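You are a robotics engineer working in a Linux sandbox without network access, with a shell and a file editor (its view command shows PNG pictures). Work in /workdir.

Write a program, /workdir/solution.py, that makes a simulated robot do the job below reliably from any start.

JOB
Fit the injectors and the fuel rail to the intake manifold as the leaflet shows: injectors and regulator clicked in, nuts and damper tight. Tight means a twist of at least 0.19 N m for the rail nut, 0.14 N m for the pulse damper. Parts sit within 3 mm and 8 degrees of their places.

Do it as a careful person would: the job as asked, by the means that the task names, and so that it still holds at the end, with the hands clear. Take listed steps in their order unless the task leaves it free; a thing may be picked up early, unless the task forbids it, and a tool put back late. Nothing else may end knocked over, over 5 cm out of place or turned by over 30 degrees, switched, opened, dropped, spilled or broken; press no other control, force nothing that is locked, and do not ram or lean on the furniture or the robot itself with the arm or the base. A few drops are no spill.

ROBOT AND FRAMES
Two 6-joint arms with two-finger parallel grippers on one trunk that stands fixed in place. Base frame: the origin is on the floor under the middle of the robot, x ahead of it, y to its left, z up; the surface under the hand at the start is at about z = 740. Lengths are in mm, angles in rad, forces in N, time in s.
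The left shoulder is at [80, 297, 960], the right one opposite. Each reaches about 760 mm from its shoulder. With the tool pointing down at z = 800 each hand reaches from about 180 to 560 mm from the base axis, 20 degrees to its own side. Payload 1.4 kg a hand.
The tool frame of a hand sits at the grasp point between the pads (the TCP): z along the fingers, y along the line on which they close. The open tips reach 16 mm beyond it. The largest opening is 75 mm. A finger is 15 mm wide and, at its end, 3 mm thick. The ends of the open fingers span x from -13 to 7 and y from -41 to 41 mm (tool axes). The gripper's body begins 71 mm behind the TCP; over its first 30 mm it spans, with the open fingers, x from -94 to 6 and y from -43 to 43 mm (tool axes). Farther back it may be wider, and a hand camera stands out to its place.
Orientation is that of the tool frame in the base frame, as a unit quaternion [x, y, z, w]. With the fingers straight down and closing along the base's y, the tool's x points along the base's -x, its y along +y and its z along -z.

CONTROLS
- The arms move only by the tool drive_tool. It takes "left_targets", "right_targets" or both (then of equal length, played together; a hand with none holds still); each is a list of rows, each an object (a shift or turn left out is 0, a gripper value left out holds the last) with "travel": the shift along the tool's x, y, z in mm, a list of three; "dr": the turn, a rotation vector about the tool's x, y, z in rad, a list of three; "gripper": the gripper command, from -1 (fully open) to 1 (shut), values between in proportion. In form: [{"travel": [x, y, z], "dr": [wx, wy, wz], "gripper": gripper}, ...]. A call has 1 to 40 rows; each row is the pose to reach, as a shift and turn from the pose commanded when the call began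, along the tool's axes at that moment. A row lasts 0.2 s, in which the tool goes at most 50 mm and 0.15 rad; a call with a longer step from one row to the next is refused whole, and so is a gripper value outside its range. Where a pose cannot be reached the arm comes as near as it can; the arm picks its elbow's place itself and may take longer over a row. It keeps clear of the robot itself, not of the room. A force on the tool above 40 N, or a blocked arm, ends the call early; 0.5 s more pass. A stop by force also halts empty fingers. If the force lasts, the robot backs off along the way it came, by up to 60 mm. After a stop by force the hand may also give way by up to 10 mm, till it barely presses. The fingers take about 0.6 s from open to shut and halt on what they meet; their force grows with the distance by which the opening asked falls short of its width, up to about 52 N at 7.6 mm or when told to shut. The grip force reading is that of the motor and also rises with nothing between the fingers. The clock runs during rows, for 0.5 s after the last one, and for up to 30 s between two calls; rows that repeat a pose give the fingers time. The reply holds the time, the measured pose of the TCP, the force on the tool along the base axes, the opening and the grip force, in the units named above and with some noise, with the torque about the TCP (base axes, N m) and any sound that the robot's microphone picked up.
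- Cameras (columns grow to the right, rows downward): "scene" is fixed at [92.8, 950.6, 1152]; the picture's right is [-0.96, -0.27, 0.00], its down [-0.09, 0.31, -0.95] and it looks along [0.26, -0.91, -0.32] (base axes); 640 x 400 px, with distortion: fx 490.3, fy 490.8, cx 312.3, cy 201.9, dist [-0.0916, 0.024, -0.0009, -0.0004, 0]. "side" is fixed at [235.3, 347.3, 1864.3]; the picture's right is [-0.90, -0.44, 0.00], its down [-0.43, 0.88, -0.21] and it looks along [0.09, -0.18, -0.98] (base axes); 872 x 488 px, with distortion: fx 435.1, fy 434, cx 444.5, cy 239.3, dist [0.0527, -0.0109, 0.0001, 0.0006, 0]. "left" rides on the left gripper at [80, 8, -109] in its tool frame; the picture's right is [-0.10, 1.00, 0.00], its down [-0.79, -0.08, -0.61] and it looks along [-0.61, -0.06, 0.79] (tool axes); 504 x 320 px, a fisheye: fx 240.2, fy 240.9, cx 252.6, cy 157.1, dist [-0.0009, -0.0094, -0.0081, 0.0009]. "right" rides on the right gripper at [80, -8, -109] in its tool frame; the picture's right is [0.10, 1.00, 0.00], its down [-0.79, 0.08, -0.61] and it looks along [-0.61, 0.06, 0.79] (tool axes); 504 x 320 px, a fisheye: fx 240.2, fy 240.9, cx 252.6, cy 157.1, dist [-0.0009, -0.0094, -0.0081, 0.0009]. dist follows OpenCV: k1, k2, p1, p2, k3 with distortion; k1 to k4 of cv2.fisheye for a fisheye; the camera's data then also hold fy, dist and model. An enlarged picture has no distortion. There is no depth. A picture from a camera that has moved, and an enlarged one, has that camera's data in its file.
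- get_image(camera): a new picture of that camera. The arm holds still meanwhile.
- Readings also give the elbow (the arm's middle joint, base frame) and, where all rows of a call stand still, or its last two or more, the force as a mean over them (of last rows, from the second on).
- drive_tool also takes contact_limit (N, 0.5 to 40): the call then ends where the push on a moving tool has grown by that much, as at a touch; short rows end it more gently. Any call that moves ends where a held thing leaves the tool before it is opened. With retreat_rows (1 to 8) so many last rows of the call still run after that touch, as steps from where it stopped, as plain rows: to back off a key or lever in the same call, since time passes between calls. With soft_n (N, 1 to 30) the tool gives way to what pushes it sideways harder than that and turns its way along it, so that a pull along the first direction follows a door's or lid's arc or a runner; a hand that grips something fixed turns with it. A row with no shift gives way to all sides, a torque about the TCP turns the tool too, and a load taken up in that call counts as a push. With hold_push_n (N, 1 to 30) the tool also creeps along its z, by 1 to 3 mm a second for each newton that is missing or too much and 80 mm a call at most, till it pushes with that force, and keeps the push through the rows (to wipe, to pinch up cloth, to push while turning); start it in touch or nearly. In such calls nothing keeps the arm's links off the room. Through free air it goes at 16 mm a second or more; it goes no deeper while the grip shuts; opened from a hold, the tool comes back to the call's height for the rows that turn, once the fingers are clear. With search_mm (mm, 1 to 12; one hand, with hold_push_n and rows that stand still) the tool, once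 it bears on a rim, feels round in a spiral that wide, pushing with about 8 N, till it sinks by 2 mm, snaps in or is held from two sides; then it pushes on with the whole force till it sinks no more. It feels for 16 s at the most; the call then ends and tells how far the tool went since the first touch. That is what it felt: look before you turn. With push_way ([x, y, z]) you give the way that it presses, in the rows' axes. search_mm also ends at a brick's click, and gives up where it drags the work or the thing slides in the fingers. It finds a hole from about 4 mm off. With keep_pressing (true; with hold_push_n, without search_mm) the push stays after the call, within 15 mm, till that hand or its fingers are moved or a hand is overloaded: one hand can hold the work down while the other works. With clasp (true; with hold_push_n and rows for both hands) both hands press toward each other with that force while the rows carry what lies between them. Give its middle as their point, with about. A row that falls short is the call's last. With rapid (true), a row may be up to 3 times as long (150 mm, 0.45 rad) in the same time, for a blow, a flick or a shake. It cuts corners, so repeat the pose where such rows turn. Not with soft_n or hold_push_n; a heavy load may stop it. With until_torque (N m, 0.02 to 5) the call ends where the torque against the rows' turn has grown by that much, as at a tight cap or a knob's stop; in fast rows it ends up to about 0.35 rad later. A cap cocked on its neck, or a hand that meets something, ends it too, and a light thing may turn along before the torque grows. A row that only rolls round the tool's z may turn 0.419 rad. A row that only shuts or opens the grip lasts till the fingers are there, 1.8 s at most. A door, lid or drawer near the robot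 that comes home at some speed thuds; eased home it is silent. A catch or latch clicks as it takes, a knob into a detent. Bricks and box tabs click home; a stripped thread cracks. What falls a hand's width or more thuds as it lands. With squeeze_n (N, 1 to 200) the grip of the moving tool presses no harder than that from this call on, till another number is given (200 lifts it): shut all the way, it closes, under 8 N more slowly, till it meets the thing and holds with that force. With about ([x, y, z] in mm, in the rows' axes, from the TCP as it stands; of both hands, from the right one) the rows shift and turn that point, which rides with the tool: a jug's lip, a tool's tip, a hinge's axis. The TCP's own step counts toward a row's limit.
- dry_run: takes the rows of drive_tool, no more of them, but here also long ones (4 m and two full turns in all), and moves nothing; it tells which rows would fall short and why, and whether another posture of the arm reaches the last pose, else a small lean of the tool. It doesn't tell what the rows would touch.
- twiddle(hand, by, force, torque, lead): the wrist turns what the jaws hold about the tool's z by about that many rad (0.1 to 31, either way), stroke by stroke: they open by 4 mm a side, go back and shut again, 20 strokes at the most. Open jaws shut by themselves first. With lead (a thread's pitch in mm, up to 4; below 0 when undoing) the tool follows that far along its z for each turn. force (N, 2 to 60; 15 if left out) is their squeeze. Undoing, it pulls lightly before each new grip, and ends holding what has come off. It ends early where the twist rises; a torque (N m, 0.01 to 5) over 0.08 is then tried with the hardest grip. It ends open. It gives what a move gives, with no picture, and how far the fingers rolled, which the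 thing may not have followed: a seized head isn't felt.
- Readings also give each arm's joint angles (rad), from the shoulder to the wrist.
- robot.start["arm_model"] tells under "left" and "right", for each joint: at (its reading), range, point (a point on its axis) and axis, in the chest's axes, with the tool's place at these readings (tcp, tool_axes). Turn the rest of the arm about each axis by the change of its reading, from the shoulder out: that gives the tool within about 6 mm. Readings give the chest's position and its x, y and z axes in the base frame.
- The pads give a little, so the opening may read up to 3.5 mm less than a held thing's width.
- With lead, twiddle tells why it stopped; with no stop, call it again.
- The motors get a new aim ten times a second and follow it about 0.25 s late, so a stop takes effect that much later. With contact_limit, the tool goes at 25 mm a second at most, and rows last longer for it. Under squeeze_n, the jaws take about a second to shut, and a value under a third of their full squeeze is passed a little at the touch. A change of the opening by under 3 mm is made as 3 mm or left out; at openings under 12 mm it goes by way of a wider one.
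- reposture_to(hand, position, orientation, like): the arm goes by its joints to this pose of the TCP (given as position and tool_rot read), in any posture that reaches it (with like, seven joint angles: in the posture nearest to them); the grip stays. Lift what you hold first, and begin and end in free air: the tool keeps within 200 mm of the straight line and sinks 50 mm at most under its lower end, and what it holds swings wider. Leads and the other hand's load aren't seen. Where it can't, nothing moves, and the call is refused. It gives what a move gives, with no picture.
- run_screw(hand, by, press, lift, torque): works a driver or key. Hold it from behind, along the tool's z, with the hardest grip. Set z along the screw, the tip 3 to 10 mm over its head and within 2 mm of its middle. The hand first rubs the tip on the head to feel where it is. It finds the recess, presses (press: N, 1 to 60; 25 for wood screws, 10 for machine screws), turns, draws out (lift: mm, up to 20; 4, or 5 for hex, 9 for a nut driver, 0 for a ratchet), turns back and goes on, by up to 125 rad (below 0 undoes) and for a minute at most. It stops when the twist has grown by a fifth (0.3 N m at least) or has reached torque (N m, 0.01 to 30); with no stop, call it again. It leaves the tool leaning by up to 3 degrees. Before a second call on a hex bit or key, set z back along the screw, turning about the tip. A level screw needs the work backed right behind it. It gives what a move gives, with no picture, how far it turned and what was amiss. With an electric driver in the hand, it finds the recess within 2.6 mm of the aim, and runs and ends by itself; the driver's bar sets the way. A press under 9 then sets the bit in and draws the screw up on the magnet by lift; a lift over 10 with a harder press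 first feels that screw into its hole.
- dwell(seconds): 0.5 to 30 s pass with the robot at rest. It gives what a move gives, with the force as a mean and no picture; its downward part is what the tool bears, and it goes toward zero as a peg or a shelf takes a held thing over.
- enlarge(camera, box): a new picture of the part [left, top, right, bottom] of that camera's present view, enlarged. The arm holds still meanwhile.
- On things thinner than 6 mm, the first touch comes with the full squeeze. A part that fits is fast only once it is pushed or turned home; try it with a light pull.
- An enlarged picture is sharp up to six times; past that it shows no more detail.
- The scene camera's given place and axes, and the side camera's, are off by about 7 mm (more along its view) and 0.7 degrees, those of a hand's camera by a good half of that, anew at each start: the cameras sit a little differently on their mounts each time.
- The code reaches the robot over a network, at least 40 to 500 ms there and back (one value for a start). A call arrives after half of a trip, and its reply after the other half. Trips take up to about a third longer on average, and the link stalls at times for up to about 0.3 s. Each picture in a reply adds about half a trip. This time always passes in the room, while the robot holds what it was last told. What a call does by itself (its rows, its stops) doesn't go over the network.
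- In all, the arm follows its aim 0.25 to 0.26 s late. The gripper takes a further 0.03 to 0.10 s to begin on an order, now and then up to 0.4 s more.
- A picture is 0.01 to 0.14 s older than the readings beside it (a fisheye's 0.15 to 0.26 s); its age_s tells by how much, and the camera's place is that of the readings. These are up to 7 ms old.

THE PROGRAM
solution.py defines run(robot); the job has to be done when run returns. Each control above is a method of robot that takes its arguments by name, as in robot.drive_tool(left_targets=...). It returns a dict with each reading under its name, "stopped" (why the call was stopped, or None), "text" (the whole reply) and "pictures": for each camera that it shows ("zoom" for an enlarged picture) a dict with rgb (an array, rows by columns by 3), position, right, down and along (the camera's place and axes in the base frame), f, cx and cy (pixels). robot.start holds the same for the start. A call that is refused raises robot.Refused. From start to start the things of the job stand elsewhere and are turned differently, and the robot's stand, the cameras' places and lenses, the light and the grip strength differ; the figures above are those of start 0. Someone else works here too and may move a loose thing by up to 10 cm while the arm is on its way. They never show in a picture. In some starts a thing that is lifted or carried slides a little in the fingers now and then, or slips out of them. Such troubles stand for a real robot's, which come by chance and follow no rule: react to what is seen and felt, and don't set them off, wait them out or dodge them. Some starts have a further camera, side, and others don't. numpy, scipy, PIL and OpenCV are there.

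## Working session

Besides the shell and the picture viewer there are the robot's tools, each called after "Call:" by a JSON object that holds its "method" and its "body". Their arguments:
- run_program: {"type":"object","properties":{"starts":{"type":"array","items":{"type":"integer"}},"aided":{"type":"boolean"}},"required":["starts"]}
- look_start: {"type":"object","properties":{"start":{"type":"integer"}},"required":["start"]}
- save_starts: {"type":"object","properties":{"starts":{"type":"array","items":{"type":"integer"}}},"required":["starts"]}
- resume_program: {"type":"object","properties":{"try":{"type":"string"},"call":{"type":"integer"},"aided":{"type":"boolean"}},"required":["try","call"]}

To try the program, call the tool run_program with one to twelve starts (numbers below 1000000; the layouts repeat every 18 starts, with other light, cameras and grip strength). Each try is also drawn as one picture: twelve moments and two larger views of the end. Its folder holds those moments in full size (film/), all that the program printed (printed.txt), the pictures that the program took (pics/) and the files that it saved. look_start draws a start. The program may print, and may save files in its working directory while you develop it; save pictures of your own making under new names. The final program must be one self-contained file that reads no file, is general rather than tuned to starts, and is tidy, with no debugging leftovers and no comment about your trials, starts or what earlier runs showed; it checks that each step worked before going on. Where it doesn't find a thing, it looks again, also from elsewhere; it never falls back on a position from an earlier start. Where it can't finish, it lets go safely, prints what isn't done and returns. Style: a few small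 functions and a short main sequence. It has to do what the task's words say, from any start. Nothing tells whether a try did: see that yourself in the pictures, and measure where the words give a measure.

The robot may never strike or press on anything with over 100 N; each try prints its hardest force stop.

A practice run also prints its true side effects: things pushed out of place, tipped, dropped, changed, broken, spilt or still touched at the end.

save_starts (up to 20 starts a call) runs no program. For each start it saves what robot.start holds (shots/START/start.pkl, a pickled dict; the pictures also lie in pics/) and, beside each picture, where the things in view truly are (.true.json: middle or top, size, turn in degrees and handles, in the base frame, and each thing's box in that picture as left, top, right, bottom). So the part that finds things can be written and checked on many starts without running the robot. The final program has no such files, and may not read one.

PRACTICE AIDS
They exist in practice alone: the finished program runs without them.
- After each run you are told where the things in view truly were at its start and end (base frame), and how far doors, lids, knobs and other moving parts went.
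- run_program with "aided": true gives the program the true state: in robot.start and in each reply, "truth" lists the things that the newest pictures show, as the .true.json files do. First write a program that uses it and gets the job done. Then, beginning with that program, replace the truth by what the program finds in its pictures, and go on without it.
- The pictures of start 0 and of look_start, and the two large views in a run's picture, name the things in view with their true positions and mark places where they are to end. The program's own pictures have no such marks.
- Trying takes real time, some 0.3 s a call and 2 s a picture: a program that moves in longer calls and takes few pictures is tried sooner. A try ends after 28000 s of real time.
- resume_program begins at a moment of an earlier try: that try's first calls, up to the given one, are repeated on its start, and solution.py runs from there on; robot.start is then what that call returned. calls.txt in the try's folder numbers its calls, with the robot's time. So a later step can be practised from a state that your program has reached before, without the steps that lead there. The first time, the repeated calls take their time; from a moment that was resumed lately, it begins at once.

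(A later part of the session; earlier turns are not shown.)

```bash
cd /workdir && cat src/a_geometry.py src/b_models.py src/c_view.py
```

```text
"""Fits seals, injectors, spacers, fuel rail, nuts, regulator and damper to the intake manifold.

Lengths are in mm, angles in rad, and poses are 4 x 4 matrices in the base frame.
"""
import contextlib
import functools
import itertools

import cv2
import numpy as np
from scipy import ndimage
from scipy.spatial import ConvexHull
from scipy.spatial.transform import Rotation

# ---------------------------------------------------------------- geometry

X, Y, Z = np.eye(3)
norm = np.linalg.norm


def unit(v):
    v = np.asarray(v, float)
    return v / np.maximum(norm(v, axis=-1, keepdims=True), 1e-9)


def turn(vector):
    return cv2.Rodrigues(np.asarray(vector, float))[0]


def turns(axis, angles):
    """Turns about one axis, by each of the angles."""
    cross, a = np.cross(np.eye(3), axis), np.asarray(angles)[..., None, None]
    return np.eye(3) + np.sin(a) * cross + (1 - np.cos(a)) * (cross @ cross)


def turn_vector(rot):
    return Rotation.from_matrix(rot[..., :3, :3]).as_rotvec()


def pose(place=(0, 0, 0), rot=np.eye(3)):
    out = np.zeros(np.broadcast_shapes(np.shape(place)[:-1], np.shape(rot)[:-2]) + (4, 4))
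    out[..., :3, :3], out[..., :3, 3], out[..., 3, 3] = rot, place, 1
    return out


def upright(place, yaw=0.0):
    return pose(place, turn(Z * yaw))


def inverse(t):
    return np.linalg.inv(t)


def apply(t, points):
    """The points, carried by a pose or by each of many."""
    shift = t[:3, 3] if t.ndim == 2 else t[..., None, :3, 3]
    return np.asarray(points, float) @ np.swapaxes(t[..., :3, :3], -1, -2) + shift


def shifted(t, shift):
    return pose(t[..., :3, 3] + shift, t[..., :3, :3])


def turned(t, vector, point):
    """The pose t, turned about a point of the frame that it is given in."""
    rot = turn(vector)
    return pose(point + rot @ (t[:3, 3] - point), rot @ t[:3, :3])


def nudged(t, step):
    """The pose t, shifted and turned along its own axes."""
    return t @ pose(step[:3], turn(step[3:]))


def difference(a, b):
    """The shift and turn along a's axes that lead to b."""
    d = inverse(a) @ b
    return np.concatenate([d[..., :3, 3], turn_vector(d)], -1)


def frame(place, z_axis, x_hint):
    z_axis = unit(z_axis)
    x_axis = unit(x_hint - z_axis * (z_axis @ x_hint))
    return pose(place, np.c_[x_axis, np.cross(z_axis, x_axis), z_axis])


def angle(a, b):
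    return float(np.arccos(np.clip(unit(a) @ unit(b), -1, 1)))


def wrap(a, period=2 * np.pi):
    return (a + period / 2) % period - period / 2


def yaw_of(t):
    return float(np.arctan2(t[1, 0], t[0, 0]))


def spaced(length, step):
    count = max(1, int(length / step))
    return (np.arange(count) + 0.5) / count


def grid(*axes):
    return np.stack(np.meshgrid(*axes, indexing="ij"), -1).reshape(-1, len(axes))


class Tube:
    """A cylinder or cone along the z of its own frame, with an optional bore."""

    def __init__(self, z0, z1, r0, r1=None, bore=0.0, at=np.eye(4), colour=None, edges="01s"):
        self.z0, self.z1, self.r0, self.r1 = z0, z1, r0, r0 if r1 is None else r1
        self.bore, self.at, self.back, self.colour, self.edges = bore, at, inverse(at), colour, edges
        r = max(self.r0, self.r1)
        self.corners = apply(at, grid([-r, r], [-r, r], [z0, z1]))
        self.middle, self.reach = self.corners.mean(0), np.hypot((z1 - z0) / 2, r)

    def distance(self, points):
        p = apply(self.back, points)
        r, z = np.hypot(p[..., 0], p[..., 1]), p[..., 2]
        side = r - self.r0 - (self.r1 - self.r0) * np.clip((z - self.z0) / (self.z1 - self.z0), 0, 1)
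        if self.bore:
            side = np.maximum(side, self.bore - r)
        end = np.maximum(self.z0 - z, z - self.z1)
        return np.minimum(np.maximum(side, end), 0) + np.hypot(np.maximum(side, 0), np.maximum(end, 0))

    def outline(self, eye, step):
        """Points and tangents of the rims (edges 0 and 1) and of the sides as the eye sees them (s)."""
        points, tangents = [np.zeros((0, 3))], [np.zeros((0, 3))]
        for key, z, outer in (("0", self.z0, self.r0), ("1", self.z1, self.r1)):
            for r in (outer, self.bore):
                if r and key in self.edges:
                    a = 2 * np.pi * spaced(max(2 * np.pi * round(r), 12 * step), step)
                    points.append(np.c_[r * np.cos(a), r * np.sin(a), np.full(len(a), z)])
                    tangents.append(np.c_[-np.sin(a), np.cos(a), 0 * a])
        e = apply(self.back, eye)
        level = self.r0 + (self.r1 - self.r0) * (e[2] - self.z0) / (self.z1 - self.z0)
        if "s" in self.edges and abs(level) < np.hypot(e[0], e[1]):
            for sign in (-1, 1):
                a = np.arctan2(e[1], e[0]) + sign * np.arccos(level / np.hypot(e[0], e[1]))
                out = np.array([np.cos(a), np.sin(a), 0])
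                p, q = out * self.r0 + Z * self.z0, out * self.r1 + Z * self.z1
                s = spaced(round(self.z1 - self.z0), step)[:, None]
                points.append(p + s * (q - p))
                tangents.append(unit(q - p) + 0 * s)
        return apply(self.at, np.vstack(points)), np.vstack(tangents) @ self.at[:3, :3].T


class Box:
    """A box between two corners in its own frame."""

    def __init__(self, low, high, at=np.eye(4), colour=None, edges="xyz"):
        self.half = (np.array(high, float) - low) / 2
        self.at = at @ pose(low + self.half)
        self.back, self.colour, self.edges = inverse(self.at), colour, edges
        self.corners = apply(self.at, grid(*np.c_[-self.half, self.half]))
        self.middle, self.reach = self.at[:3, 3], norm(self.half)

    def distance(self, points):
        d = np.abs(apply(self.back, points)) - self.half
        return np.minimum(d.max(-1), 0) + norm(np.maximum(d, 0), axis=-1)

    def outline(self, eye, step):
        """Points and tangents of the edges along the named axes."""
        points, tangents = [np.zeros((0, 3))], [np.zeros((0, 3))]
        for k in ["xyz".index(key) for key in self.edges]:
            s = 2 * spaced(round(2 * self.half[k]), step) - 1
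            for a, b in itertools.product((-1, 1), repeat=2):
                points.append(np.roll(np.c_[s, a + 0 * s, b + 0 * s], k, axis=1) * self.half)
                tangents.append(np.tile(np.eye(3)[k], (len(s), 1)))
        return apply(self.at, np.vstack(points)), np.vstack(tangents) @ self.at[:3, :3].T


class Hull:
    """The convex solid round some corners; its edges are the given pairs of them."""

    def __init__(self, corners, edges=(), colour=None):
        self.corners, self.edges, self.colour = np.array(corners, float), list(edges), colour
        self.planes = np.unique(ConvexHull(self.corners).equations.round(6), axis=0)
        self.middle = (self.corners.min(0) + self.corners.max(0)) / 2
        self.reach = norm(self.corners - self.middle, axis=1).max()

    def distance(self, points):
        return (points @ self.planes[:, :3].T + self.planes[:, 3]).max(-1)

    def outline(self, eye, step):
        points, tangents = [np.zeros((0, 3))], [np.zeros((0, 3))]
        for p, q in (self.corners[list(pair)] for pair in self.edges):
            s = spaced(round(norm(q - p)), step)[:, None]
            points.append(p + s * (q - p))
            tangents.append(unit(q - p) + 0 * s)
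        return np.vstack(points), np.vstack(tangents)


def hexagon(z0, z1, flats, colour=None):
    """A hexagonal prism with two of its corners on the x axis."""
    corners = [turn(Z * k * np.pi / 3) @ [flats / 3 ** 0.5, 0, z] for z in (z0, z1) for k in range(6)]
    return Hull(corners, [e for k in range(6) for e in ((k, k + 6), (k + 6, (k + 1) % 6 + 6))], colour)


class Shape(list):
    """The solids that a thing is made of."""

    def __init__(self, *solids):
        super().__init__(solids)
        self.boxes = np.array([[solid.corners.min(0), solid.corners.max(0)] for solid in solids])
        self.low, self.high = self.boxes[:, 0].min(0), self.boxes[:, 1].max(0)
        self.middle, self.reach = (self.low + self.high) / 2, norm(self.high - self.low) / 2

    def distance(self, points, limit=1e3):
        """How far the points lie outside, up to a limit."""
        out = np.full(len(points), float(limit))
        for solid, (low, high) in zip(self, self.boxes):
            near = np.flatnonzero(((points > low - limit) & (points < high + limit)).all(1))
            if len(near):
                out[near] = np.minimum(out[near], solid.distance(points[near]))
        return out

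    def skin(self, step):
        """Points on the surface, about a step apart."""
        points = grid(*[np.linspace(a - 1, b + 1, int((b - a) / step) + 2) for a, b in zip(self.low, self.high)])
        points = points[np.abs(self.distance(points)) < 0.6 * step]
        for _ in range(4):
            away = np.transpose([self.distance(points + e) - self.distance(points - e) for e in np.eye(3) * 0.05])
            points = points - unit(away) * self.distance(points)[:, None]
        return points

    def hides(self, points, eye):
        """Which of the points the shape hides from the eye; both are given in its frame."""
        out = np.zeros(len(points), bool)
        rays, length = unit(eye - points), norm(eye - points, axis=1)
        for solid in [self] + self:
            along = ((solid.middle - points) * rays).sum(1)
            miss = norm(points + along[:, None] * rays - solid.middle, axis=1)
            live = np.flatnonzero(~out & (miss < solid.reach) & (along > -solid.reach) & (along < length + solid.reach))
            if solid is self:
                if not len(live):
                    break
                continue
            gone = np.maximum(along[live] - solid.reach, 0.8)
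            while len(live):
                d = solid.distance(points[live] + gone[:, None] * rays[live])
                out[live[d < -0.15]] = True
                gone = gone + np.maximum(d, 0.7 + 0.03 * np.minimum(gone, 50))
                keep = (d >= -0.15) & (gone < np.minimum(along[live] + solid.reach, length[live]))
                live, gone = live[keep], gone[keep]
        return out


# ---------------------------------------------------------------- the things, as solids

TABLE = 740.0
TO_X, TO_Y, DOWN = pose(rot=turn(Y * np.pi / 2)), pose(rot=turn(-X * np.pi / 2)), turn(Y * np.pi)
PORTS = np.array([[0, y, 0] for y in (132.0, 44.0, -44.0, -132.0)])
STUDS = np.array([[26, y, 0] for y in (88.0, -88.0)])
SOCKET, NIPPLE = np.array([0, -161.0, 0]), np.array([0, 161.0, 0])
PORT_FLOOR, PORT_TOP, BOSS_TOP, STUD_TOP, BOARD_TOP = 42.5, 47.0, 97.0, 148.0, 26.0
PINCH = np.array([1.0, 0, 10.0])


@functools.lru_cache(maxsize=None)
def fingers(gap):
    tip = [[7, 0, 15.5], [7, 2.75, 15.5], [9.6, 6.7, -16], [7, 0, -16], [-5, 0, 15.5], [-5, 2.75, 15.5],
           [-23.4, 0.2, -8], [-15, 5.7, -16]]
    blade = [[7, 0, -16], [9.6, 6.7, -16], [12.6, 19.7, -52], [7, 2.2, -52], [-23.4, 0.2, -8], [-41.6, 1.6, -28],
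             [-50, 8, -52], [-50, 12, -52]]
    root = [[-41, 2, -29], [-41, 7, -30], [-93, 3, -51], [-93, 16, -52], [-93, 3, -63], [-93, 22, -63], [7, 3, -63],
            [10, 23, -63], [7, 3, -52], [10, 20, -52]]
    pieces = (tip, [(0, 1), (1, 2), (0, 4), (4, 6)]), (blade, [(1, 2), (4, 5)]), (root, [])
    return Shape(*[Hull((corners + Y * (gap / 2 + 0.2)) * [1, side, 1], edges)
                   for corners, edges in pieces for side in (1, -1)], Box([-95, -44, -88], [12, 44, -63], edges=""))


HAND_BODY = Shape(Tube(-195, -88, 29, at=pose([-43, 0, 0])), Box([-126, -29, -205], [-70, 29, -150]),
                  Box([-20, -9, -124], [80, 9, -116]), Box([75, -19, -133], [101, 19, -107]))
STAND = Shape(Box([-70, -432, 700], [170, 432, 865]), Tube(865, 1900, 45, at=pose([0, 0, 0])))


class Kind:
    """What is known of a kind of thing.

    It is gripped across its spine's z at one of the stations (height, width), from one of so many sides.
    Twins are the turns that leave it as it is; rests are the poses in which it lies on a level.
    """

    def __init__(self, name, *solids, stations=(), sides=1, spine=np.eye(4), twins=(np.eye(4),), rests=(np.eye(4),),
                 squeeze=200):
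        self.name, self.shape, self.squeeze = name, Shape(*solids), squeeze
        self.stations, self.sides, self.spine = stations, sides, spine
        self.twins, self.rests = np.array(twins), rests
        self.colour = next((solid.colour for solid in solids if solid.colour), None)

    def paint(self):
        """Some points within the parts that have the kind's colour."""
        painted = Shape(*[solid for solid in self.shape if solid.colour])
        points = np.random.default_rng(0).uniform(painted.low, painted.high, (4000, 3))
        return points[painted.distance(points) < 0][:50]

    def skin(self):
        return self.shape.skin(np.clip(self.shape.reach / 7, 4, 12))


def spun(count):
    return pose(rot=turns(Z, np.arange(count) * 2 * np.pi / count))


def either_way_up(height):
    return np.concatenate([spun(24), spun(24) @ pose(Z * height, DOWN)])


def lying(height, slope=0.0, roll=0.0):
    """The pose of a thing whose z points along x and rises by the slope."""
    return pose(Z * height, turn(Y * (np.pi / 2 - slope)) @ turn(Z * roll))


MANIFOLD = Kind(
    "manifold",
    Box([-40, -196, 0], [148, 196, 5], edges="xy"), Box([-39.5, -60.4, 5], [-23.7, 60.4, 5.3], edges="xy"),
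    Box([-21, -169, 5], [21, 169, 37], edges=""), Tube(-182, 150, 30, at=pose([112, 0, 37.6]) @ TO_Y, edges=""),
    *[Tube(37, PORT_TOP, 16.5, bore=11.5, at=pose(p), edges="1") for p in PORTS],
    *[Tube(0, 95, 15, at=frame(p + Z * 21, [100, -0.12 * p[1], 15], Z), edges="") for p in PORTS],
    *[Tube(45, BOSS_TOP, 12.5, 10.5, at=pose(p), edges="1s") for p in STUDS],
    *[Tube(BOSS_TOP, STUD_TOP - 1, 3.9, at=pose(p), edges="s") for p in STUDS],
    *[Tube(STUD_TOP - 1, STUD_TOP, 3.9, 2.9, at=pose(p), edges="1") for p in STUDS],
    *[Tube(5, 9.5, 5.5, at=pose([x, y, 0]), edges="1") for x in (-29, 137) for y in (-185, 185)])
SEAL_BOARD = Kind(
    "seal board", Box([-105, -65, 0], [105, 65, BOARD_TOP], colour="wood"),
    *[Tube(20, BOARD_TOP, 5.5, at=pose([x, y, 0]), edges="1") for x in (-10, 62) for y in (-32, 32)])
FITTINGS_BOARD = Kind(
    "fittings board", Box([-105, -75, 0], [105, 75, BOARD_TOP], colour="wood"),
    Tube(20, BOARD_TOP, 5.5, at=pose([70, 43, 0]), edges="1"))
RAIL_REST = Kind("rail rest", Box([-24, -110, 0], [24, 110, 8], colour="wood"),
                 *[Box([-20, y - 18, 8], [20, y + 18, 28], colour="wood") for y in (-88, 88)], twins=spun(2))
LEAFLET = Kind("leaflet", Box([0, -215, 0], [2, 215, 305], at=pose(rot=turn(Y * 0.45)), colour="white", edges="yz"))
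DRIVER = Kind("nut driver", Tube(0, 30, 8, edges=""), Tube(30, 106, 14, colour="yellow", edges="1s"), twins=spun(24))
SEAL = Kind(
    "seal", Tube(0.8, 12.2, 11, bore=5.1, colour="orange"), Tube(0, 13, 10.2, bore=5.9, edges=""),
    stations=[(13, 22), (10, 22)], twins=either_way_up(13), rests=[np.eye(4), lying(11)], squeeze=6)
SPACER = Kind(
    "spacer", Tube(0, 34, 9.3, bore=5.1, colour="black"),
    stations=[(27, 18.6), (19, 18.6)], twins=either_way_up(34), rests=[np.eye(4), lying(9.3)])
NUT = Kind(
    "nut", Tube(0, 1.2, 8.5, colour="gold", edges="1"), hexagon(1.2, 10, 13, "gold"), Tube(9, 10, 4.15, edges="1"),
    stations=[(10.5, 13)], twins=spun(6), rests=[np.eye(4), pose(Z * 10, DOWN), lying(8.3, -0.22, np.pi / 6)])
DAMPER = Kind(
    "damper", Tube(0, 10, 10.5, edges=""), Tube(10, 11.7, 14.3, 15.7, edges=""), Tube(11.7, 23.3, 15.7),
    Tube(23.3, 25, 15.7, 14.3, edges=""), Tube(25, 28.3, 7.7, colour="dark", edges="0s"), Tube(28.3, 30, 7.7, 6.5, edges="1s"),
    stations=[(20, 31.4)], twins=spun(24), rests=[np.eye(4), pose(Z * 30, DOWN), lying(15.7)])
INJECTOR = Kind(
    "injector", Tube(0, 1.2, 3.3, 4.4, edges="0"), Tube(1.2, 19.7, 4.4, edges="s"), Tube(19.7, 34.2, 8.1, edges="0s"),
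    Tube(34.2, 62.8, 10, colour="green"), Tube(62.8, 72.3, 5.2, edges="s"), Tube(72.3, 75.8, 5.5),
    Tube(75.8, 80, 5.2, 3.5, edges="1s"),
    Box([-5.6, -7.6, 0], [5.6, 7.6, 26.5], at=pose(Z * 43.3, turn(-Y * 1.14)), colour="green"),
    stations=[(27, 16.2), (40, 20), (56, 20), (72, 11)], sides=16,
    rests=[lying(10, 0, side * 1.47) for side in (1, -1)])
REGULATOR = Kind(
    "regulator", Tube(0, 1, 3.9, 4.9, edges="0"), Tube(1, 10.2, 4.9, colour="gold", edges="s"),
    Tube(10.2, 12.75, 12.8, 15.2, edges="01s"), Tube(12.75, 21.1, 15.2, colour="gold", edges="s"),
    Tube(21.1, 25, 17.5, colour="gold"), Tube(25, 40.5, 14.2, colour="gold", edges="1s"),
    Tube(40.5, 43, 14.2, 11.4, edges="1s"), Tube(10, 32.5, 2.4, at=pose(Z * 36.4) @ TO_X, colour="gold", edges="1s"),
    stations=[(23, 35), (35, 28.4)], sides=16,
    rests=[lying(23, -0.23, roll) for roll in np.linspace(1.2, 2 * np.pi - 1.2, 9)] + [pose(Z * 43, DOWN)])
RAIL = Kind(
    "rail", Box([-10, -180, 14], [10, 180, 33], colour="red"),
    *[Box(p + [-16, -13, 28], p + [13, 13, 33], colour="red") for p in STUDS],
    *[Tube(28, 33, 4.7, at=pose(p), edges="1") for p in STUDS],
    *[Tube(0, 14, 9.5, at=pose(p), colour="red", edges="0s") for p in PORTS],
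    Tube(33, 45, 9.8, bore=5.5, at=pose(SOCKET), edges="1s"),
    Tube(33, 37.5, 9, at=pose(NIPPLE), edges="1s"), Tube(37.5, 47, 4.7, at=pose(NIPPLE), edges=""),
    stations=[(y, 20) for y in (0, -18, 18)], sides=4, spine=pose(Z * 23.5) @ TO_Y,
    rests=[pose(Z * 14), np.eye(4), pose(Z * 10, turn(-Y * np.pi / 2))])


class Thing:
    """A thing in the room. While an arm holds it, hold is its pose in that tool's frame.

    Sunk is how far it must rise to be out of a seat.
    """

    def __init__(self, kind, at):
        self.kind, self.shape, self.rest = kind, kind.shape, at
        self.arm, self.hold, self.fitted, self.sunk = None, None, False, 0.0

    @property
    def at(self):
        return self.arm.at @ self.hold if self.arm else self.rest

    @property
    def middle(self):
        return apply(self.at, self.shape.middle)

    def put(self, at):
        """Takes note that the thing is seen at a pose."""
        if self.arm:
            self.arm.at = at @ inverse(self.hold)
        else:
            self.rest = at


# ---------------------------------------------------------------- pictures

class View:
    """A picture with its lens and the camera's pose (x right, y down, z along the view)."""

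    def __init__(self, picture):
        self.rgb = np.ascontiguousarray(picture["rgb"])
        self.model = picture.get("model", "pinhole")
        self.dist = np.asarray(picture.get("dist", np.zeros(5)), float)
        self.focal = np.array([picture["f"], picture.get("fy", picture["f"])], float)
        self.centre = np.array([picture["cx"], picture["cy"]], float)
        self.size = np.array(self.rgb.shape[1::-1])
        self.given = frame(picture["position"], picture["along"], np.asarray(picture["right"], float))
        self.at = self.given
        self.smooth = cv2.GaussianBlur(np.log(self.rgb.astype(np.float32) + 12), (0, 0), 0.8)

    def pixels(self, local):
        """Where points given in the camera's frame show."""
        k, flat, z = self.dist, local[..., :2], local[..., 2:]
        r = np.maximum(norm(flat, axis=-1, keepdims=True), 1e-9)
        if self.model == "fisheye":
            a = np.minimum(np.arctan2(r, z), 1.45)
            return flat / r * a * np.polyval([k[3], k[2], k[1], k[0], 1], a * a) * self.focal + self.centre
        flat = flat / np.maximum(z, 0.2 * r)
        r2 = np.minimum((flat ** 2).sum(-1, keepdims=True), 2.0)
        skew = 2 * flat * (flat @ k[[3, 2]])[..., None] + r2 * k[[3, 2]]
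        return (flat * (1 + k[0] * r2 + k[1] * r2 ** 2) + skew) * self.focal + self.centre

    def project(self, points):
        return self.pixels(apply(inverse(self.at), points))

    def rays(self, pixels):
        flat = (np.asarray(pixels, float).reshape(-1, 1, 2) - self.centre) / self.focal
        if self.model == "fisheye":
            flat = cv2.fisheye.undistortPoints(flat, np.eye(3), self.dist)
        else:
            flat = cv2.undistortPoints(flat, np.eye(3), self.dist)
        return unit(np.c_[flat[:, 0], np.ones(len(flat))]) @ self.at[:3, :3].T

    def on_level(self, pixels, z):
        rays = self.rays(pixels)
        return self.at[:3, 3] + rays * ((z - self.at[2, 3]) / np.minimum(rays[:, 2:], -1e-3))

    def inside(self, pixels, margin=0):
        ok = ((pixels >= margin) & (pixels <= self.size - 1 - margin)).all(-1)
        if self.model == "fisheye":
            ok &= norm(pixels - self.centre, axis=-1) < 0.485 * self.size[0] - margin
        return ok


def sample(image, pixels):
    p = pixels.astype(np.float32)
    return cv2.remap(image, p[..., 0], p[..., 1], cv2.INTER_LINEAR, borderMode=cv2.BORDER_REPLICATE)


class Outline:
    """The edges of a shape that a view shows, as points. The shape's pose is given in the camera's frame."""

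    def __init__(self, view, shape, local, screens=(), step=None):
        self.view, self.shape, self.eye = view, shape, inverse(local)[:3, 3]
        parts = [solid.outline(self.eye, step or np.clip(shape.reach / 40, 0.7, 2.5)) for solid in shape]
        points, tangents = (np.vstack([part[i] for part in parts]) for i in (0, 1))
        index = np.flatnonzero(view.inside(view.pixels(apply(local, points)), 3))
        for screen, at in [(shape, local), *screens]:
            if len(index):
                back = inverse(at)
                index = index[~screen.hides(apply(back @ local, points[index]), back[:3, 3])]
        self.points, self.tangents = points[index], tangents[index]
        self.scale = view.focal[0] / norm(self.points - self.eye, axis=1)
        self.place(local)

    def holds_for(self, local):
        return angle(inverse(local)[:3, 3] - self.shape.middle, self.eye - self.shape.middle) < 0.03

    def place(self, local):
        self.origin = self.view.pixels(apply(local, self.points))
        self.along = unit(self.view.pixels(apply(local, self.points + 0.1 * self.tangents)) - self.origin)
        self.normal = self.along[:, ::-1] * [1, -1]

    def moved(self, local):
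        return ((self.view.pixels(apply(local, self.points)) - self.origin) * self.normal).sum(-1)

    def search(self, span):
        """For each point, the picture's edges within a span: their offsets and strengths, and how sharply to aim."""
        if not len(self.points):
            return np.zeros((0, 4)), np.zeros((0, 4)), np.zeros(0)
        span = np.clip(span * np.median(self.scale), 3, 60)
        steps = np.arange(-int(span) - 2, int(span) + 3)
        line = self.origin[:, None] + steps[None, :, None] * self.normal[:, None]
        profile = sum(sample(self.view.smooth, line + k * self.along[:, None]) for k in (-1.5, 0, 1.5)) / 3
        slope = norm(profile[:, 2:] - profile[:, :-2], axis=-1) * self.view.inside(line[:, 1:-1], 1)
        before, here, after = slope[:, :-2], slope[:, 1:-1], slope[:, 2:]
        peaks = np.where((here > before) & (here >= after), here, 0)
        exact = steps[2:-2] + 0.5 * (before - after) / np.minimum(before - 2 * here + after, -1e-6)
        best = np.argsort(-peaks, axis=1)[:, :4]
        peaks = np.take_along_axis(peaks, best, 1)
        strength = peaks ** 2 / (peaks ** 2 + 0.15 ** 2) * np.sqrt(peaks / (peaks[:, :1] + 1e-6))
        return np.take_along_axis(exact, best, 1) * (peaks > 0), strength, np.full(len(peaks), max(span / 5.5, 0.75))


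def fit(place, spread, spans, start=None):
    """Adjusts numbers, which are zero give or take their spread, till shapes lie on the pictures' edges.

    place(numbers) lists (view, shape, its pose in the camera's frame, what may hide it). Edges are sought
    within each of the spans in turn. Returns the numbers, their covariance and the outlines, each with
    the sureness of its points.
    """
    spread, eye = np.asarray(spread, float), np.eye(len(spread))
    x, outlines = np.zeros(len(spread)) if start is None else start / spread, itertools.repeat(None)
    for span in spans:
        items = place(x * spread)
        outlines = [old if old and old.holds_for(item[2]) else Outline(*item) for old, item in zip(outlines, items)]
        for outline, item in zip(outlines, items):
            outline.place(item[2])
        offset, strength, sharp = (np.concatenate(column) for column in zip(*[o.search(span) for o in outlines]))
        varied = np.array([[item[2] for item in place((x + e) * spread)] for e in eye * 1e-3])
        slope = np.hstack([outline.moved(varied[:, i]) for i, outline in enumerate(outlines)]).T * 1e3
        play, move = 0.2 * np.concatenate([outline.scale for outline in outlines]), np.zeros(len(x))
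        for width in np.geomspace(2.6, 1, 10)[:, None] * sharp:
            gap = offset - (slope @ move)[:, None]
            share = strength * np.exp(-0.5 * (gap / width[:, None]) ** 2)
            sure = share.sum(1) / (share.sum(1) + 0.15)
            weight = 0.5 * sure / (width ** 2 + play ** 2)
            stiffness = slope.T @ (slope * weight[:, None]) + eye
            move += np.linalg.solve(stiffness, slope.T @ (weight * (share * gap).sum(1) / (share.sum(1) + 1e-9)) - x - move)
        x = x + move
    for outline, part in zip(outlines, np.split(sure, np.cumsum([len(outline.points) for outline in outlines]))):
        outline.sure = part
    return x * spread, np.linalg.inv(stiffness) * np.outer(spread, spread), outlines
```

```bash
cd /workdir && cat src/d_arm.py src/e_routes.py
```

```text
# ---------------------------------------------------------------- arms

LINKS, BEND, TCP = np.array([264.0, 252.2, 73.7]), 0.2404, np.array([43.0, 0, 167.0])
LOW = np.array([-2.5, -1.536, 0.035, -1.536, -1.536, -2.059])
HIGH = np.array([2.5, 2.059, 3.054, 1.536, 1.536, 2.059])
# An arm's lasting errors (its shoulder's pose, its joints' zeros, its hand's pose), and those that change as it moves.
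ERRORS = np.r_[[12] * 3, [0.02] * 3, [0.015] * 3, [0.06] * 3, [1.5] * 3, [0.007] * 3]
WANDER = np.r_[[1.3] * 3, [0.005] * 3]
STIFFNESS, FLEX = np.array([300e3, 370e3, 370e3, 11e3, 11e3, 11e3]), 0.22


class Trouble(Exception):
    """A step has not worked out."""


class Lost(Trouble):
    """A thing is not where it should be."""

    def __init__(self, thing):
        super().__init__(f"the {thing.kind.name} is not where it was")
        self.thing = thing


def chain(q):
    """The joints' places and the tool's pose, from the shoulder's axis, at the joint angles q."""
    yaw, slopes = turns(Z, q[..., 0]), np.cumsum(q[..., 1:4], -1) - [0, BEND, 0]
    steps = np.stack([np.sin(slopes), 0 * slopes, np.cos(slopes)], -1) * LINKS[:, None]
    points = (np.cumsum(steps, -2) + 20 * X) @ np.swapaxes(yaw, -1, -2)
    rot = yaw @ turns(Y, slopes[..., 2]) @ turns(X, q[..., 4]) @ turns(Z, q[..., 5])
    return points, pose(points[..., 2, :] + rot @ TCP, rot)


def joint_angles(tool):
    """The angles that bring the tool there; the arm is straight where that is too far."""
    wrist = tool[..., :3, 3] - tool[..., :3, :3] @ TCP
    yaw = np.arctan2(wrist[..., 1], wrist[..., 0])
    rot = turns(Z, -yaw) @ tool[..., :3, :3]
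    slope = wrap(np.arctan2(rot[..., 0, 2], rot[..., 2, 2]) - 2.3) + 2.3
    out = np.hypot(wrist[..., 0], wrist[..., 1]) - 20 - LINKS[2] * np.sin(slope)
    up = wrist[..., 2] - LINKS[2] * np.cos(slope)
    elbow = np.arccos(np.clip((out ** 2 + up ** 2 - LINKS[0] ** 2 - LINKS[1] ** 2) / (2 * LINKS[0] * LINKS[1]), -1, 1))
    shoulder = np.arctan2(out, up) - np.arctan2(LINKS[1] * np.sin(elbow), LINKS[0] + LINKS[1] * np.cos(elbow))
    return np.stack([yaw, shoulder, elbow + BEND, slope - shoulder - elbow - BEND,
                     np.arcsin(np.clip(-rot[..., 1, 2], -1, 1)), np.arctan2(rot[..., 1, 0], rot[..., 1, 1])], -1)


def leeway(q):
    """How far the joints are from their stops, and the arm from being straight."""
    straight = (q[..., 2] - BEND - 0.15) / 2
    return np.minimum(np.minimum(np.minimum(q - LOW, HIGH - q).min(-1), straight), 1.3 - np.abs(q[..., 4]))


class Arm:
    """An arm with its camera. It learns how its true pose differs from the readings."""

    def __init__(self, robot, side, things):
        self.robot, self.side, self.things, self.sign = robot, side, things, 1 if side == "left" else -1
        self.shoulder = pose([60, 300 * self.sign, 960])
        self.error, self.doubt, self.wander = np.zeros(len(ERRORS)), np.diag(ERRORS ** 2), np.zeros(6)
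        self.other, self.load = None, None
        self.note(robot.start)
        self.whole = View(robot.start["pictures"][side])
        self.mount = self.given_mount = inverse(self.read) @ self.whole.given

    def note(self, reply):
        self.reply, self.gap = reply, reply[self.side + "_finger_gap"]
        self.force, self.moment = (np.array(reply[self.side + key]) for key in ("_force", "_moment"))
        self.set_read(pose(reply[self.side + "_position"], Rotation.from_quat(reply[self.side + "_tool_rot"]).as_matrix()))
        return reply

    def set_read(self, read):
        self.read, self.q = read, joint_angles(inverse(self.shoulder) @ read)
        self.at = self.tool(self.q)

    def base(self):
        return nudged(self.shoulder, self.error[:6])

    def tool(self, q, error=None):
        """The tool's true pose where the joints read q."""
        e = self.error if error is None else error
        return nudged(nudged(self.shoulder, e[:6]) @ chain(q + e[6:12])[1], e[12:] + self.wander)

    def angles(self, tools):
        """What the joints read where the tool truly has these poses."""
        hand = nudged(np.eye(4), self.error[12:] + self.wander)
        return joint_angles(inverse(self.base()) @ tools @ inverse(hand)) - self.error[6:12]

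    def slope(self):
        """How the camera's pose changes with each error."""
        here = self.at @ self.mount
        return np.array([difference(here, self.tool(self.q, self.error + e) @ self.mount) / e.sum()
                         for e in np.diag(ERRORS * 1e-3)]).T

    def root(self):
        """The camera's pose is off by this matrix times standard numbers."""
        slope = self.slope()
        return 1.5 * np.linalg.cholesky(slope @ self.doubt @ slope.T + np.diag(WANDER ** 2))

    def learn(self, camera, doubt):
        """Takes in a measured pose of the camera. What the lasting errors leave open holds only nearby."""
        before, noise, self.wander = self.error, doubt + np.diag(WANDER ** 2), np.zeros(6)
        for _ in range(3):
            self.at = self.tool(self.q)
            slope = self.slope()
            gain = self.doubt @ slope.T @ np.linalg.inv(slope @ self.doubt @ slope.T + noise)
            self.error = before + gain @ (difference(self.at @ self.mount, camera) + slope @ (self.error - before))
        self.doubt = self.doubt - gain @ slope @ self.doubt + np.diag((0.005 * ERRORS) ** 2)
        for _ in range(2):
            self.wander = self.wander + difference(self.tool(self.q), camera @ inverse(self.mount))
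        self.at = self.tool(self.q)

    def forget(self, q):
        """Lets the error that holds only nearby fade for a move to the angles q."""
        self.wander = self.wander * np.exp(-(norm(q - self.q) / 0.7) ** 2)
        self.at = self.tool(self.q)

    def drive(self, path, **options):
        """Plays the joint angles of a path as rows; tells whether the call was stopped."""
        steps = difference(self.read, self.shoulder @ chain(np.asarray(path))[1])
        rows = [dict(travel=step[:3].tolist(), dr=step[3:].tolist()) for step in steps]
        return self.note(self.robot.drive_tool(**{self.side + "_targets": rows}, **options))["stopped"]

    def follow(self, path, pace=1.0):
        """Goes through a dense path of joint angles in free air."""
        reads = self.shoulder @ chain(path)[1]
        steps = difference(reads[:-1], reads[1:])
        rows = np.r_[0, np.cumsum(np.maximum(norm(steps[:, :3], axis=1) / 38, norm(steps[:, 3:], axis=1) / 0.115))] / pace
        marks = np.linspace(0, max(rows[-1] - 0.2, 0), int(rows[-1]) + 2)[1:]
        marks = np.r_[marks, rows[-1]] if rows[-1] > 0.4 else rows[-1:]
        path = np.transpose([np.interp(marks, rows, column) for column in path.T])
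        for chunk in np.array_split(path, len(path) // 20 + 1):
            if self.drive(chunk):
                raise Trouble(f"the {self.side} arm was stopped on its way")

    def line(self, target):
        step = difference(self.at, target)
        return self.angles(np.array([nudged(self.at, step * s) for s in np.linspace(0, 1, 12)]))

    def slide(self, target, pace=1.0, within=None):
        """Goes straight to a pose, then corrects till it is within so many mm."""
        self.follow(self.line(target), pace)
        if within:
            self.settle(target, within)

    def settle(self, target, within):
        for _ in range(4):
            miss = difference(self.at, target)
            if norm(miss[:3]) < within and norm(miss[3:]) < within / 60:
                return
            self.follow(self.line(target))

    def push(self, force, seconds=1.0, **options):
        """Creeps straight down, by about a mm a second for each newton that is missing."""
        rows = {self.side + "_targets": [{}] * int(np.clip(seconds * 5, 2, 40))}
        self.note(self.robot.drive_tool(**rows, hold_push_n=force, push_way=(-self.at[2, :3]).tolist(), **options))

    def press(self, point, force):
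        """Presses straight down at a point for a moment; tells whether it snapped.

        Each soft joint is aimed as far beyond its place as it gives way under that force.
        """
        local = apply(inverse(self.at), point)
        levers = np.array([apply(self.tool(self.q + e), local)[2] - point[2] for e in np.eye(6) * 1e-4]) * 1e4
        beyond = self.angles(shifted(self.at, -Z * FLEX * force)) - self.q - force * levers / STIFFNESS
        self.drive(self.q + np.outer(np.interp(range(1, 18), [0, 8, 12, 17], [0, 1, 1, 0]), beyond))
        return "heard: snap" in self.reply["text"]

    def jaws(self, gap, squeeze=200):
        rows = [dict(gripper=float(np.clip(1 - gap / 37.5, -1, 1)))]
        self.note(self.robot.drive_tool(**{self.side + "_targets": rows}, squeeze_n=squeeze))

    def rest(self, seconds=0.5):
        self.note(self.robot.dwell(seconds=seconds))

    def picture(self, point=None, size=None):
        """The camera's whole picture, or the enlarged part that is size mm wide at a point."""
        if point is None:
            view = self.whole = View(self.robot.get_image(camera=self.side)["pictures"][self.side])
        else:
            local = apply(inverse(self.at @ self.mount), point)
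            half = np.clip(self.whole.focal[0] * size / 2 / norm(local), 42, 150)
            middle = np.clip(self.whole.pixels(local), half, self.whole.size - half)
            box = np.r_[middle - half, middle + half].round().astype(int).tolist()
            view = View(self.robot.enlarge(camera=self.side, box=box)["pictures"]["zoom"])
        self.set_read(view.given @ inverse(self.given_mount))
        view.at, view.arm = self.at @ self.mount, self
        view.hand = [(fingers(round(self.gap)), inverse(self.mount))]
        return view


# ---------------------------------------------------------------- keeping clear of things

@functools.lru_cache(maxsize=None)
def hand_skin():
    """Points on the shut hand, the room that each needs, and how each moves with the gap."""
    jaws = np.vstack([Shape(*fingers(0)[:2]).skin(6), Shape(*fingers(0)[2:6]).skin(15)])
    points = np.vstack([jaws, Shape(fingers(0)[6], *HAND_BODY).skin(22)])
    travel = np.sign(points) * Y / 2 * (np.arange(len(points)) < len(jaws))[:, None]
    return points, np.clip(0.06 * norm(points - PINCH, axis=1) - 1, 0, 9), travel


def hand_points(gap):
    points, needs, travel = hand_skin()
    return points + travel * gap, needs


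def arm_solids(arm, q, gap):
    """The arm as a list of shapes with their poses."""
    joints = np.vstack([[0, 0, -90], chain(q + arm.error[6:12])[0]])
    links = Shape(*[Tube(-25, norm(b - a) + 25, 40, at=frame(a, b - a, Y + 0.1)) for a, b in zip(joints, joints[1:])])
    return [(links, arm.base()), (HAND_BODY, arm.tool(q)), (fingers(round(gap)), arm.tool(q))]


def obstacles(arm, but=None, other=True):
    """What the arm must keep clear of, as shapes with their poses."""
    out = [(thing.shape, thing.at) for thing in arm.things if thing is not but and thing.arm is not arm]
    out.append((STAND, arm.base() @ inverse(arm.shoulder)))
    return out + (arm_solids(arm.other, arm.other.q, arm.other.gap) if other else [])


def clearance(points, needs, solids, limit=25.0, floor=TABLE):
    """For each set of points, the least room to spare; up to a limit."""
    room = np.minimum((points[..., 2] - floor - needs).min(-1), limit)
    needs = np.broadcast_to(needs, points.shape[1])
    middle = points.mean(1)
    reach = (norm(points - middle[:, None], axis=-1) + needs).max(1)
    for shape, at in solids:
        back = inverse(at)
        outside = norm(np.maximum(np.abs(apply(back, middle) - shape.middle) - shape.high + shape.middle, 0), axis=1)
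        near = np.flatnonzero((outside < reach + limit) & (room > -3))
        if len(near):
            local = apply(back, points[near].reshape(-1, 3))
            spare = np.maximum(shape.low - local, local - shape.high).max(1) - np.tile(needs, len(near))
            close = spare < np.repeat(room[near], len(needs))
            spare[close] = shape.distance(local[close], limit + needs.max()) - np.tile(needs, len(near))[close]
            room[near] = np.minimum(room[near], spare.reshape(len(near), -1).min(1))
    return room


def room_for(arm, q, gap, solids, load=None):
    """The clearance of the arm, and of what it holds, at each of many joint angles."""
    joints, tools = chain(q + arm.error[6:12])
    hand, needs = hand_points(gap)
    if load:
        hand, needs = np.vstack([hand, apply(load.hold, load.kind.skin)]), np.r_[needs, np.zeros(len(load.kind.skin))]
    hand = apply(arm.base() @ tools @ nudged(np.eye(4), arm.error[12:] + arm.wander), hand)
    links = np.concatenate([joints[:, :1] + np.linspace(0, 1, 7)[:, None] * (joints[:, 1:2] - joints[:, :1]),
                            joints[:, 2:]], 1)
    return np.minimum(clearance(hand, needs, solids), clearance(apply(arm.base(), links), 42.0, solids))


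def reachable(q):
    return np.clip(q, LOW + 0.04 + np.eye(6)[2] * 0.4, HIGH - 0.04)


def home(arm):
    return pose([270, 390 * arm.sign, 1010], turn(Z * 0.4 * arm.sign) @ DOWN)


def detours(arm, target):
    """Lists of joint angles to pass on the way to a pose, the shortest first."""
    def raised(tool, lift):
        return reachable(arm.angles(shifted(tool, Z * lift)))

    yield []
    for lift in (25, 60, 110, 180):
        level = max(arm.at[2, 3], target[2, 3]) + lift
        ends = [raised(tool, level - tool[2, 3]) for tool in (arm.at, target)]
        yield from (ends[:1], ends[1:], ends, [raised(arm.at, lift), raised(target, lift)])
    yield [raised(arm.at, 60), arm.angles(home(arm)), raised(target, 60)]
    chance = np.random.default_rng(0)
    for _ in range(60):
        backs = [raised(tool @ pose(-Z * chance.uniform(0, 60)), chance.uniform(0, 120)) for tool in (arm.at, target)]
        yield [backs[0], reachable((backs[0] + backs[1]) / 2 + chance.normal(0, 0.35, 6)), backs[1]]


def route(arm, target):
    """A dense path of joint angles to a pose that keeps clear of everything, if there is one."""
    solids, best = obstacles(arm), (-8, None)
    for stops in detours(arm, target):
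        stops = [arm.q, *stops, arm.angles(target)]
        path = np.vstack([arm.q] + [np.linspace(a, b, int(norm(b - a) / 0.04) + 3)[1:] for a, b in zip(stops, stops[1:])])
        room = room_for(arm, path, arm.gap, solids, arm.load)
        gone = np.r_[0, np.cumsum(norm(np.diff(chain(path)[1][:, :3, 3], axis=0), axis=1))]
        wanted = np.minimum(np.minimum(room[0] + 0.15 * gone, room[-1] + 0.15 * (gone[-1] - gone)) - 2, 18)
        best = max(best, ((room - wanted).min(), path), key=lambda pair: pair[0])
        if best[0] >= 0:
            break
    return best[1]


def move(arm, target):
    arm.forget(arm.angles(target))
    path = route(arm, target)
    if path is None:
        raise Trouble(f"the {arm.side} arm finds no free way")
    arm.follow(path)


def park(arm):
    if norm(arm.at[:3, 3] - home(arm)[:3, 3]) > 30:
        move(arm, home(arm))


def unseen(arm, points, eye, but=None):
    """Which of the points are hidden from the eye."""
    return np.any([shape.hides(apply(inverse(at), points), apply(inverse(at), eye))
                   for shape, at in obstacles(arm, but)], axis=0)


def vantages(arm, point, distance, slope, tried, but):
    """Poses from which the arm's camera sees the point well, and from another side than those tried."""
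    yaw, fall, away = grid(np.arange(-2.2, 2.3, 0.2), np.arange(0.35, 1.6, 0.12), distance * np.array([1, 1.3, 1.7, 2.2])).T
    rays = np.c_[np.cos(fall) * np.cos(yaw), np.cos(fall) * np.sin(yaw), -np.sin(fall)]
    rots = turns(Z, yaw) @ DOWN @ turns(Y, fall - 1.26)
    eyes = point - rays * away[:, None]
    tools = pose(eyes - rots @ arm.mount[:3, 3], rots)
    q = arm.angles(tools)
    cost = np.abs(fall - slope) + 2 * np.log(away / distance) + 0.2 * np.abs(q[:, 4:]).sum(1) + 0.1 * norm(q - arm.q, axis=1)
    for eye in tried:
        cost += 2 * (rays @ unit(point - eye)) ** 4
    order = np.array([i for i in np.argsort(cost) if leeway(q[i]) > 0.08][:300], int)
    if len(order):
        order = order[room_for(arm, q[order], arm.gap, obstacles(arm), arm.load) > 20][:60]
    hidden = [unseen(arm, point + grid([-8, 0, 8], [-8, 0, 8], [-4, 6]), eyes[i], but).mean() for i in order]
    return tools[order[np.argsort(cost[order] + 5 * np.array(hidden))]]


def go_and_see(arm, point, distance, slope, tried=(), but=None):
    """Takes the arm's camera to where it sees the point; tells whether it could."""
    for target in vantages(arm, point, distance, slope, tried, but)[:15:3]:
        if route(arm, target) is not None:
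            move(arm, target)
            return True
    return False
```

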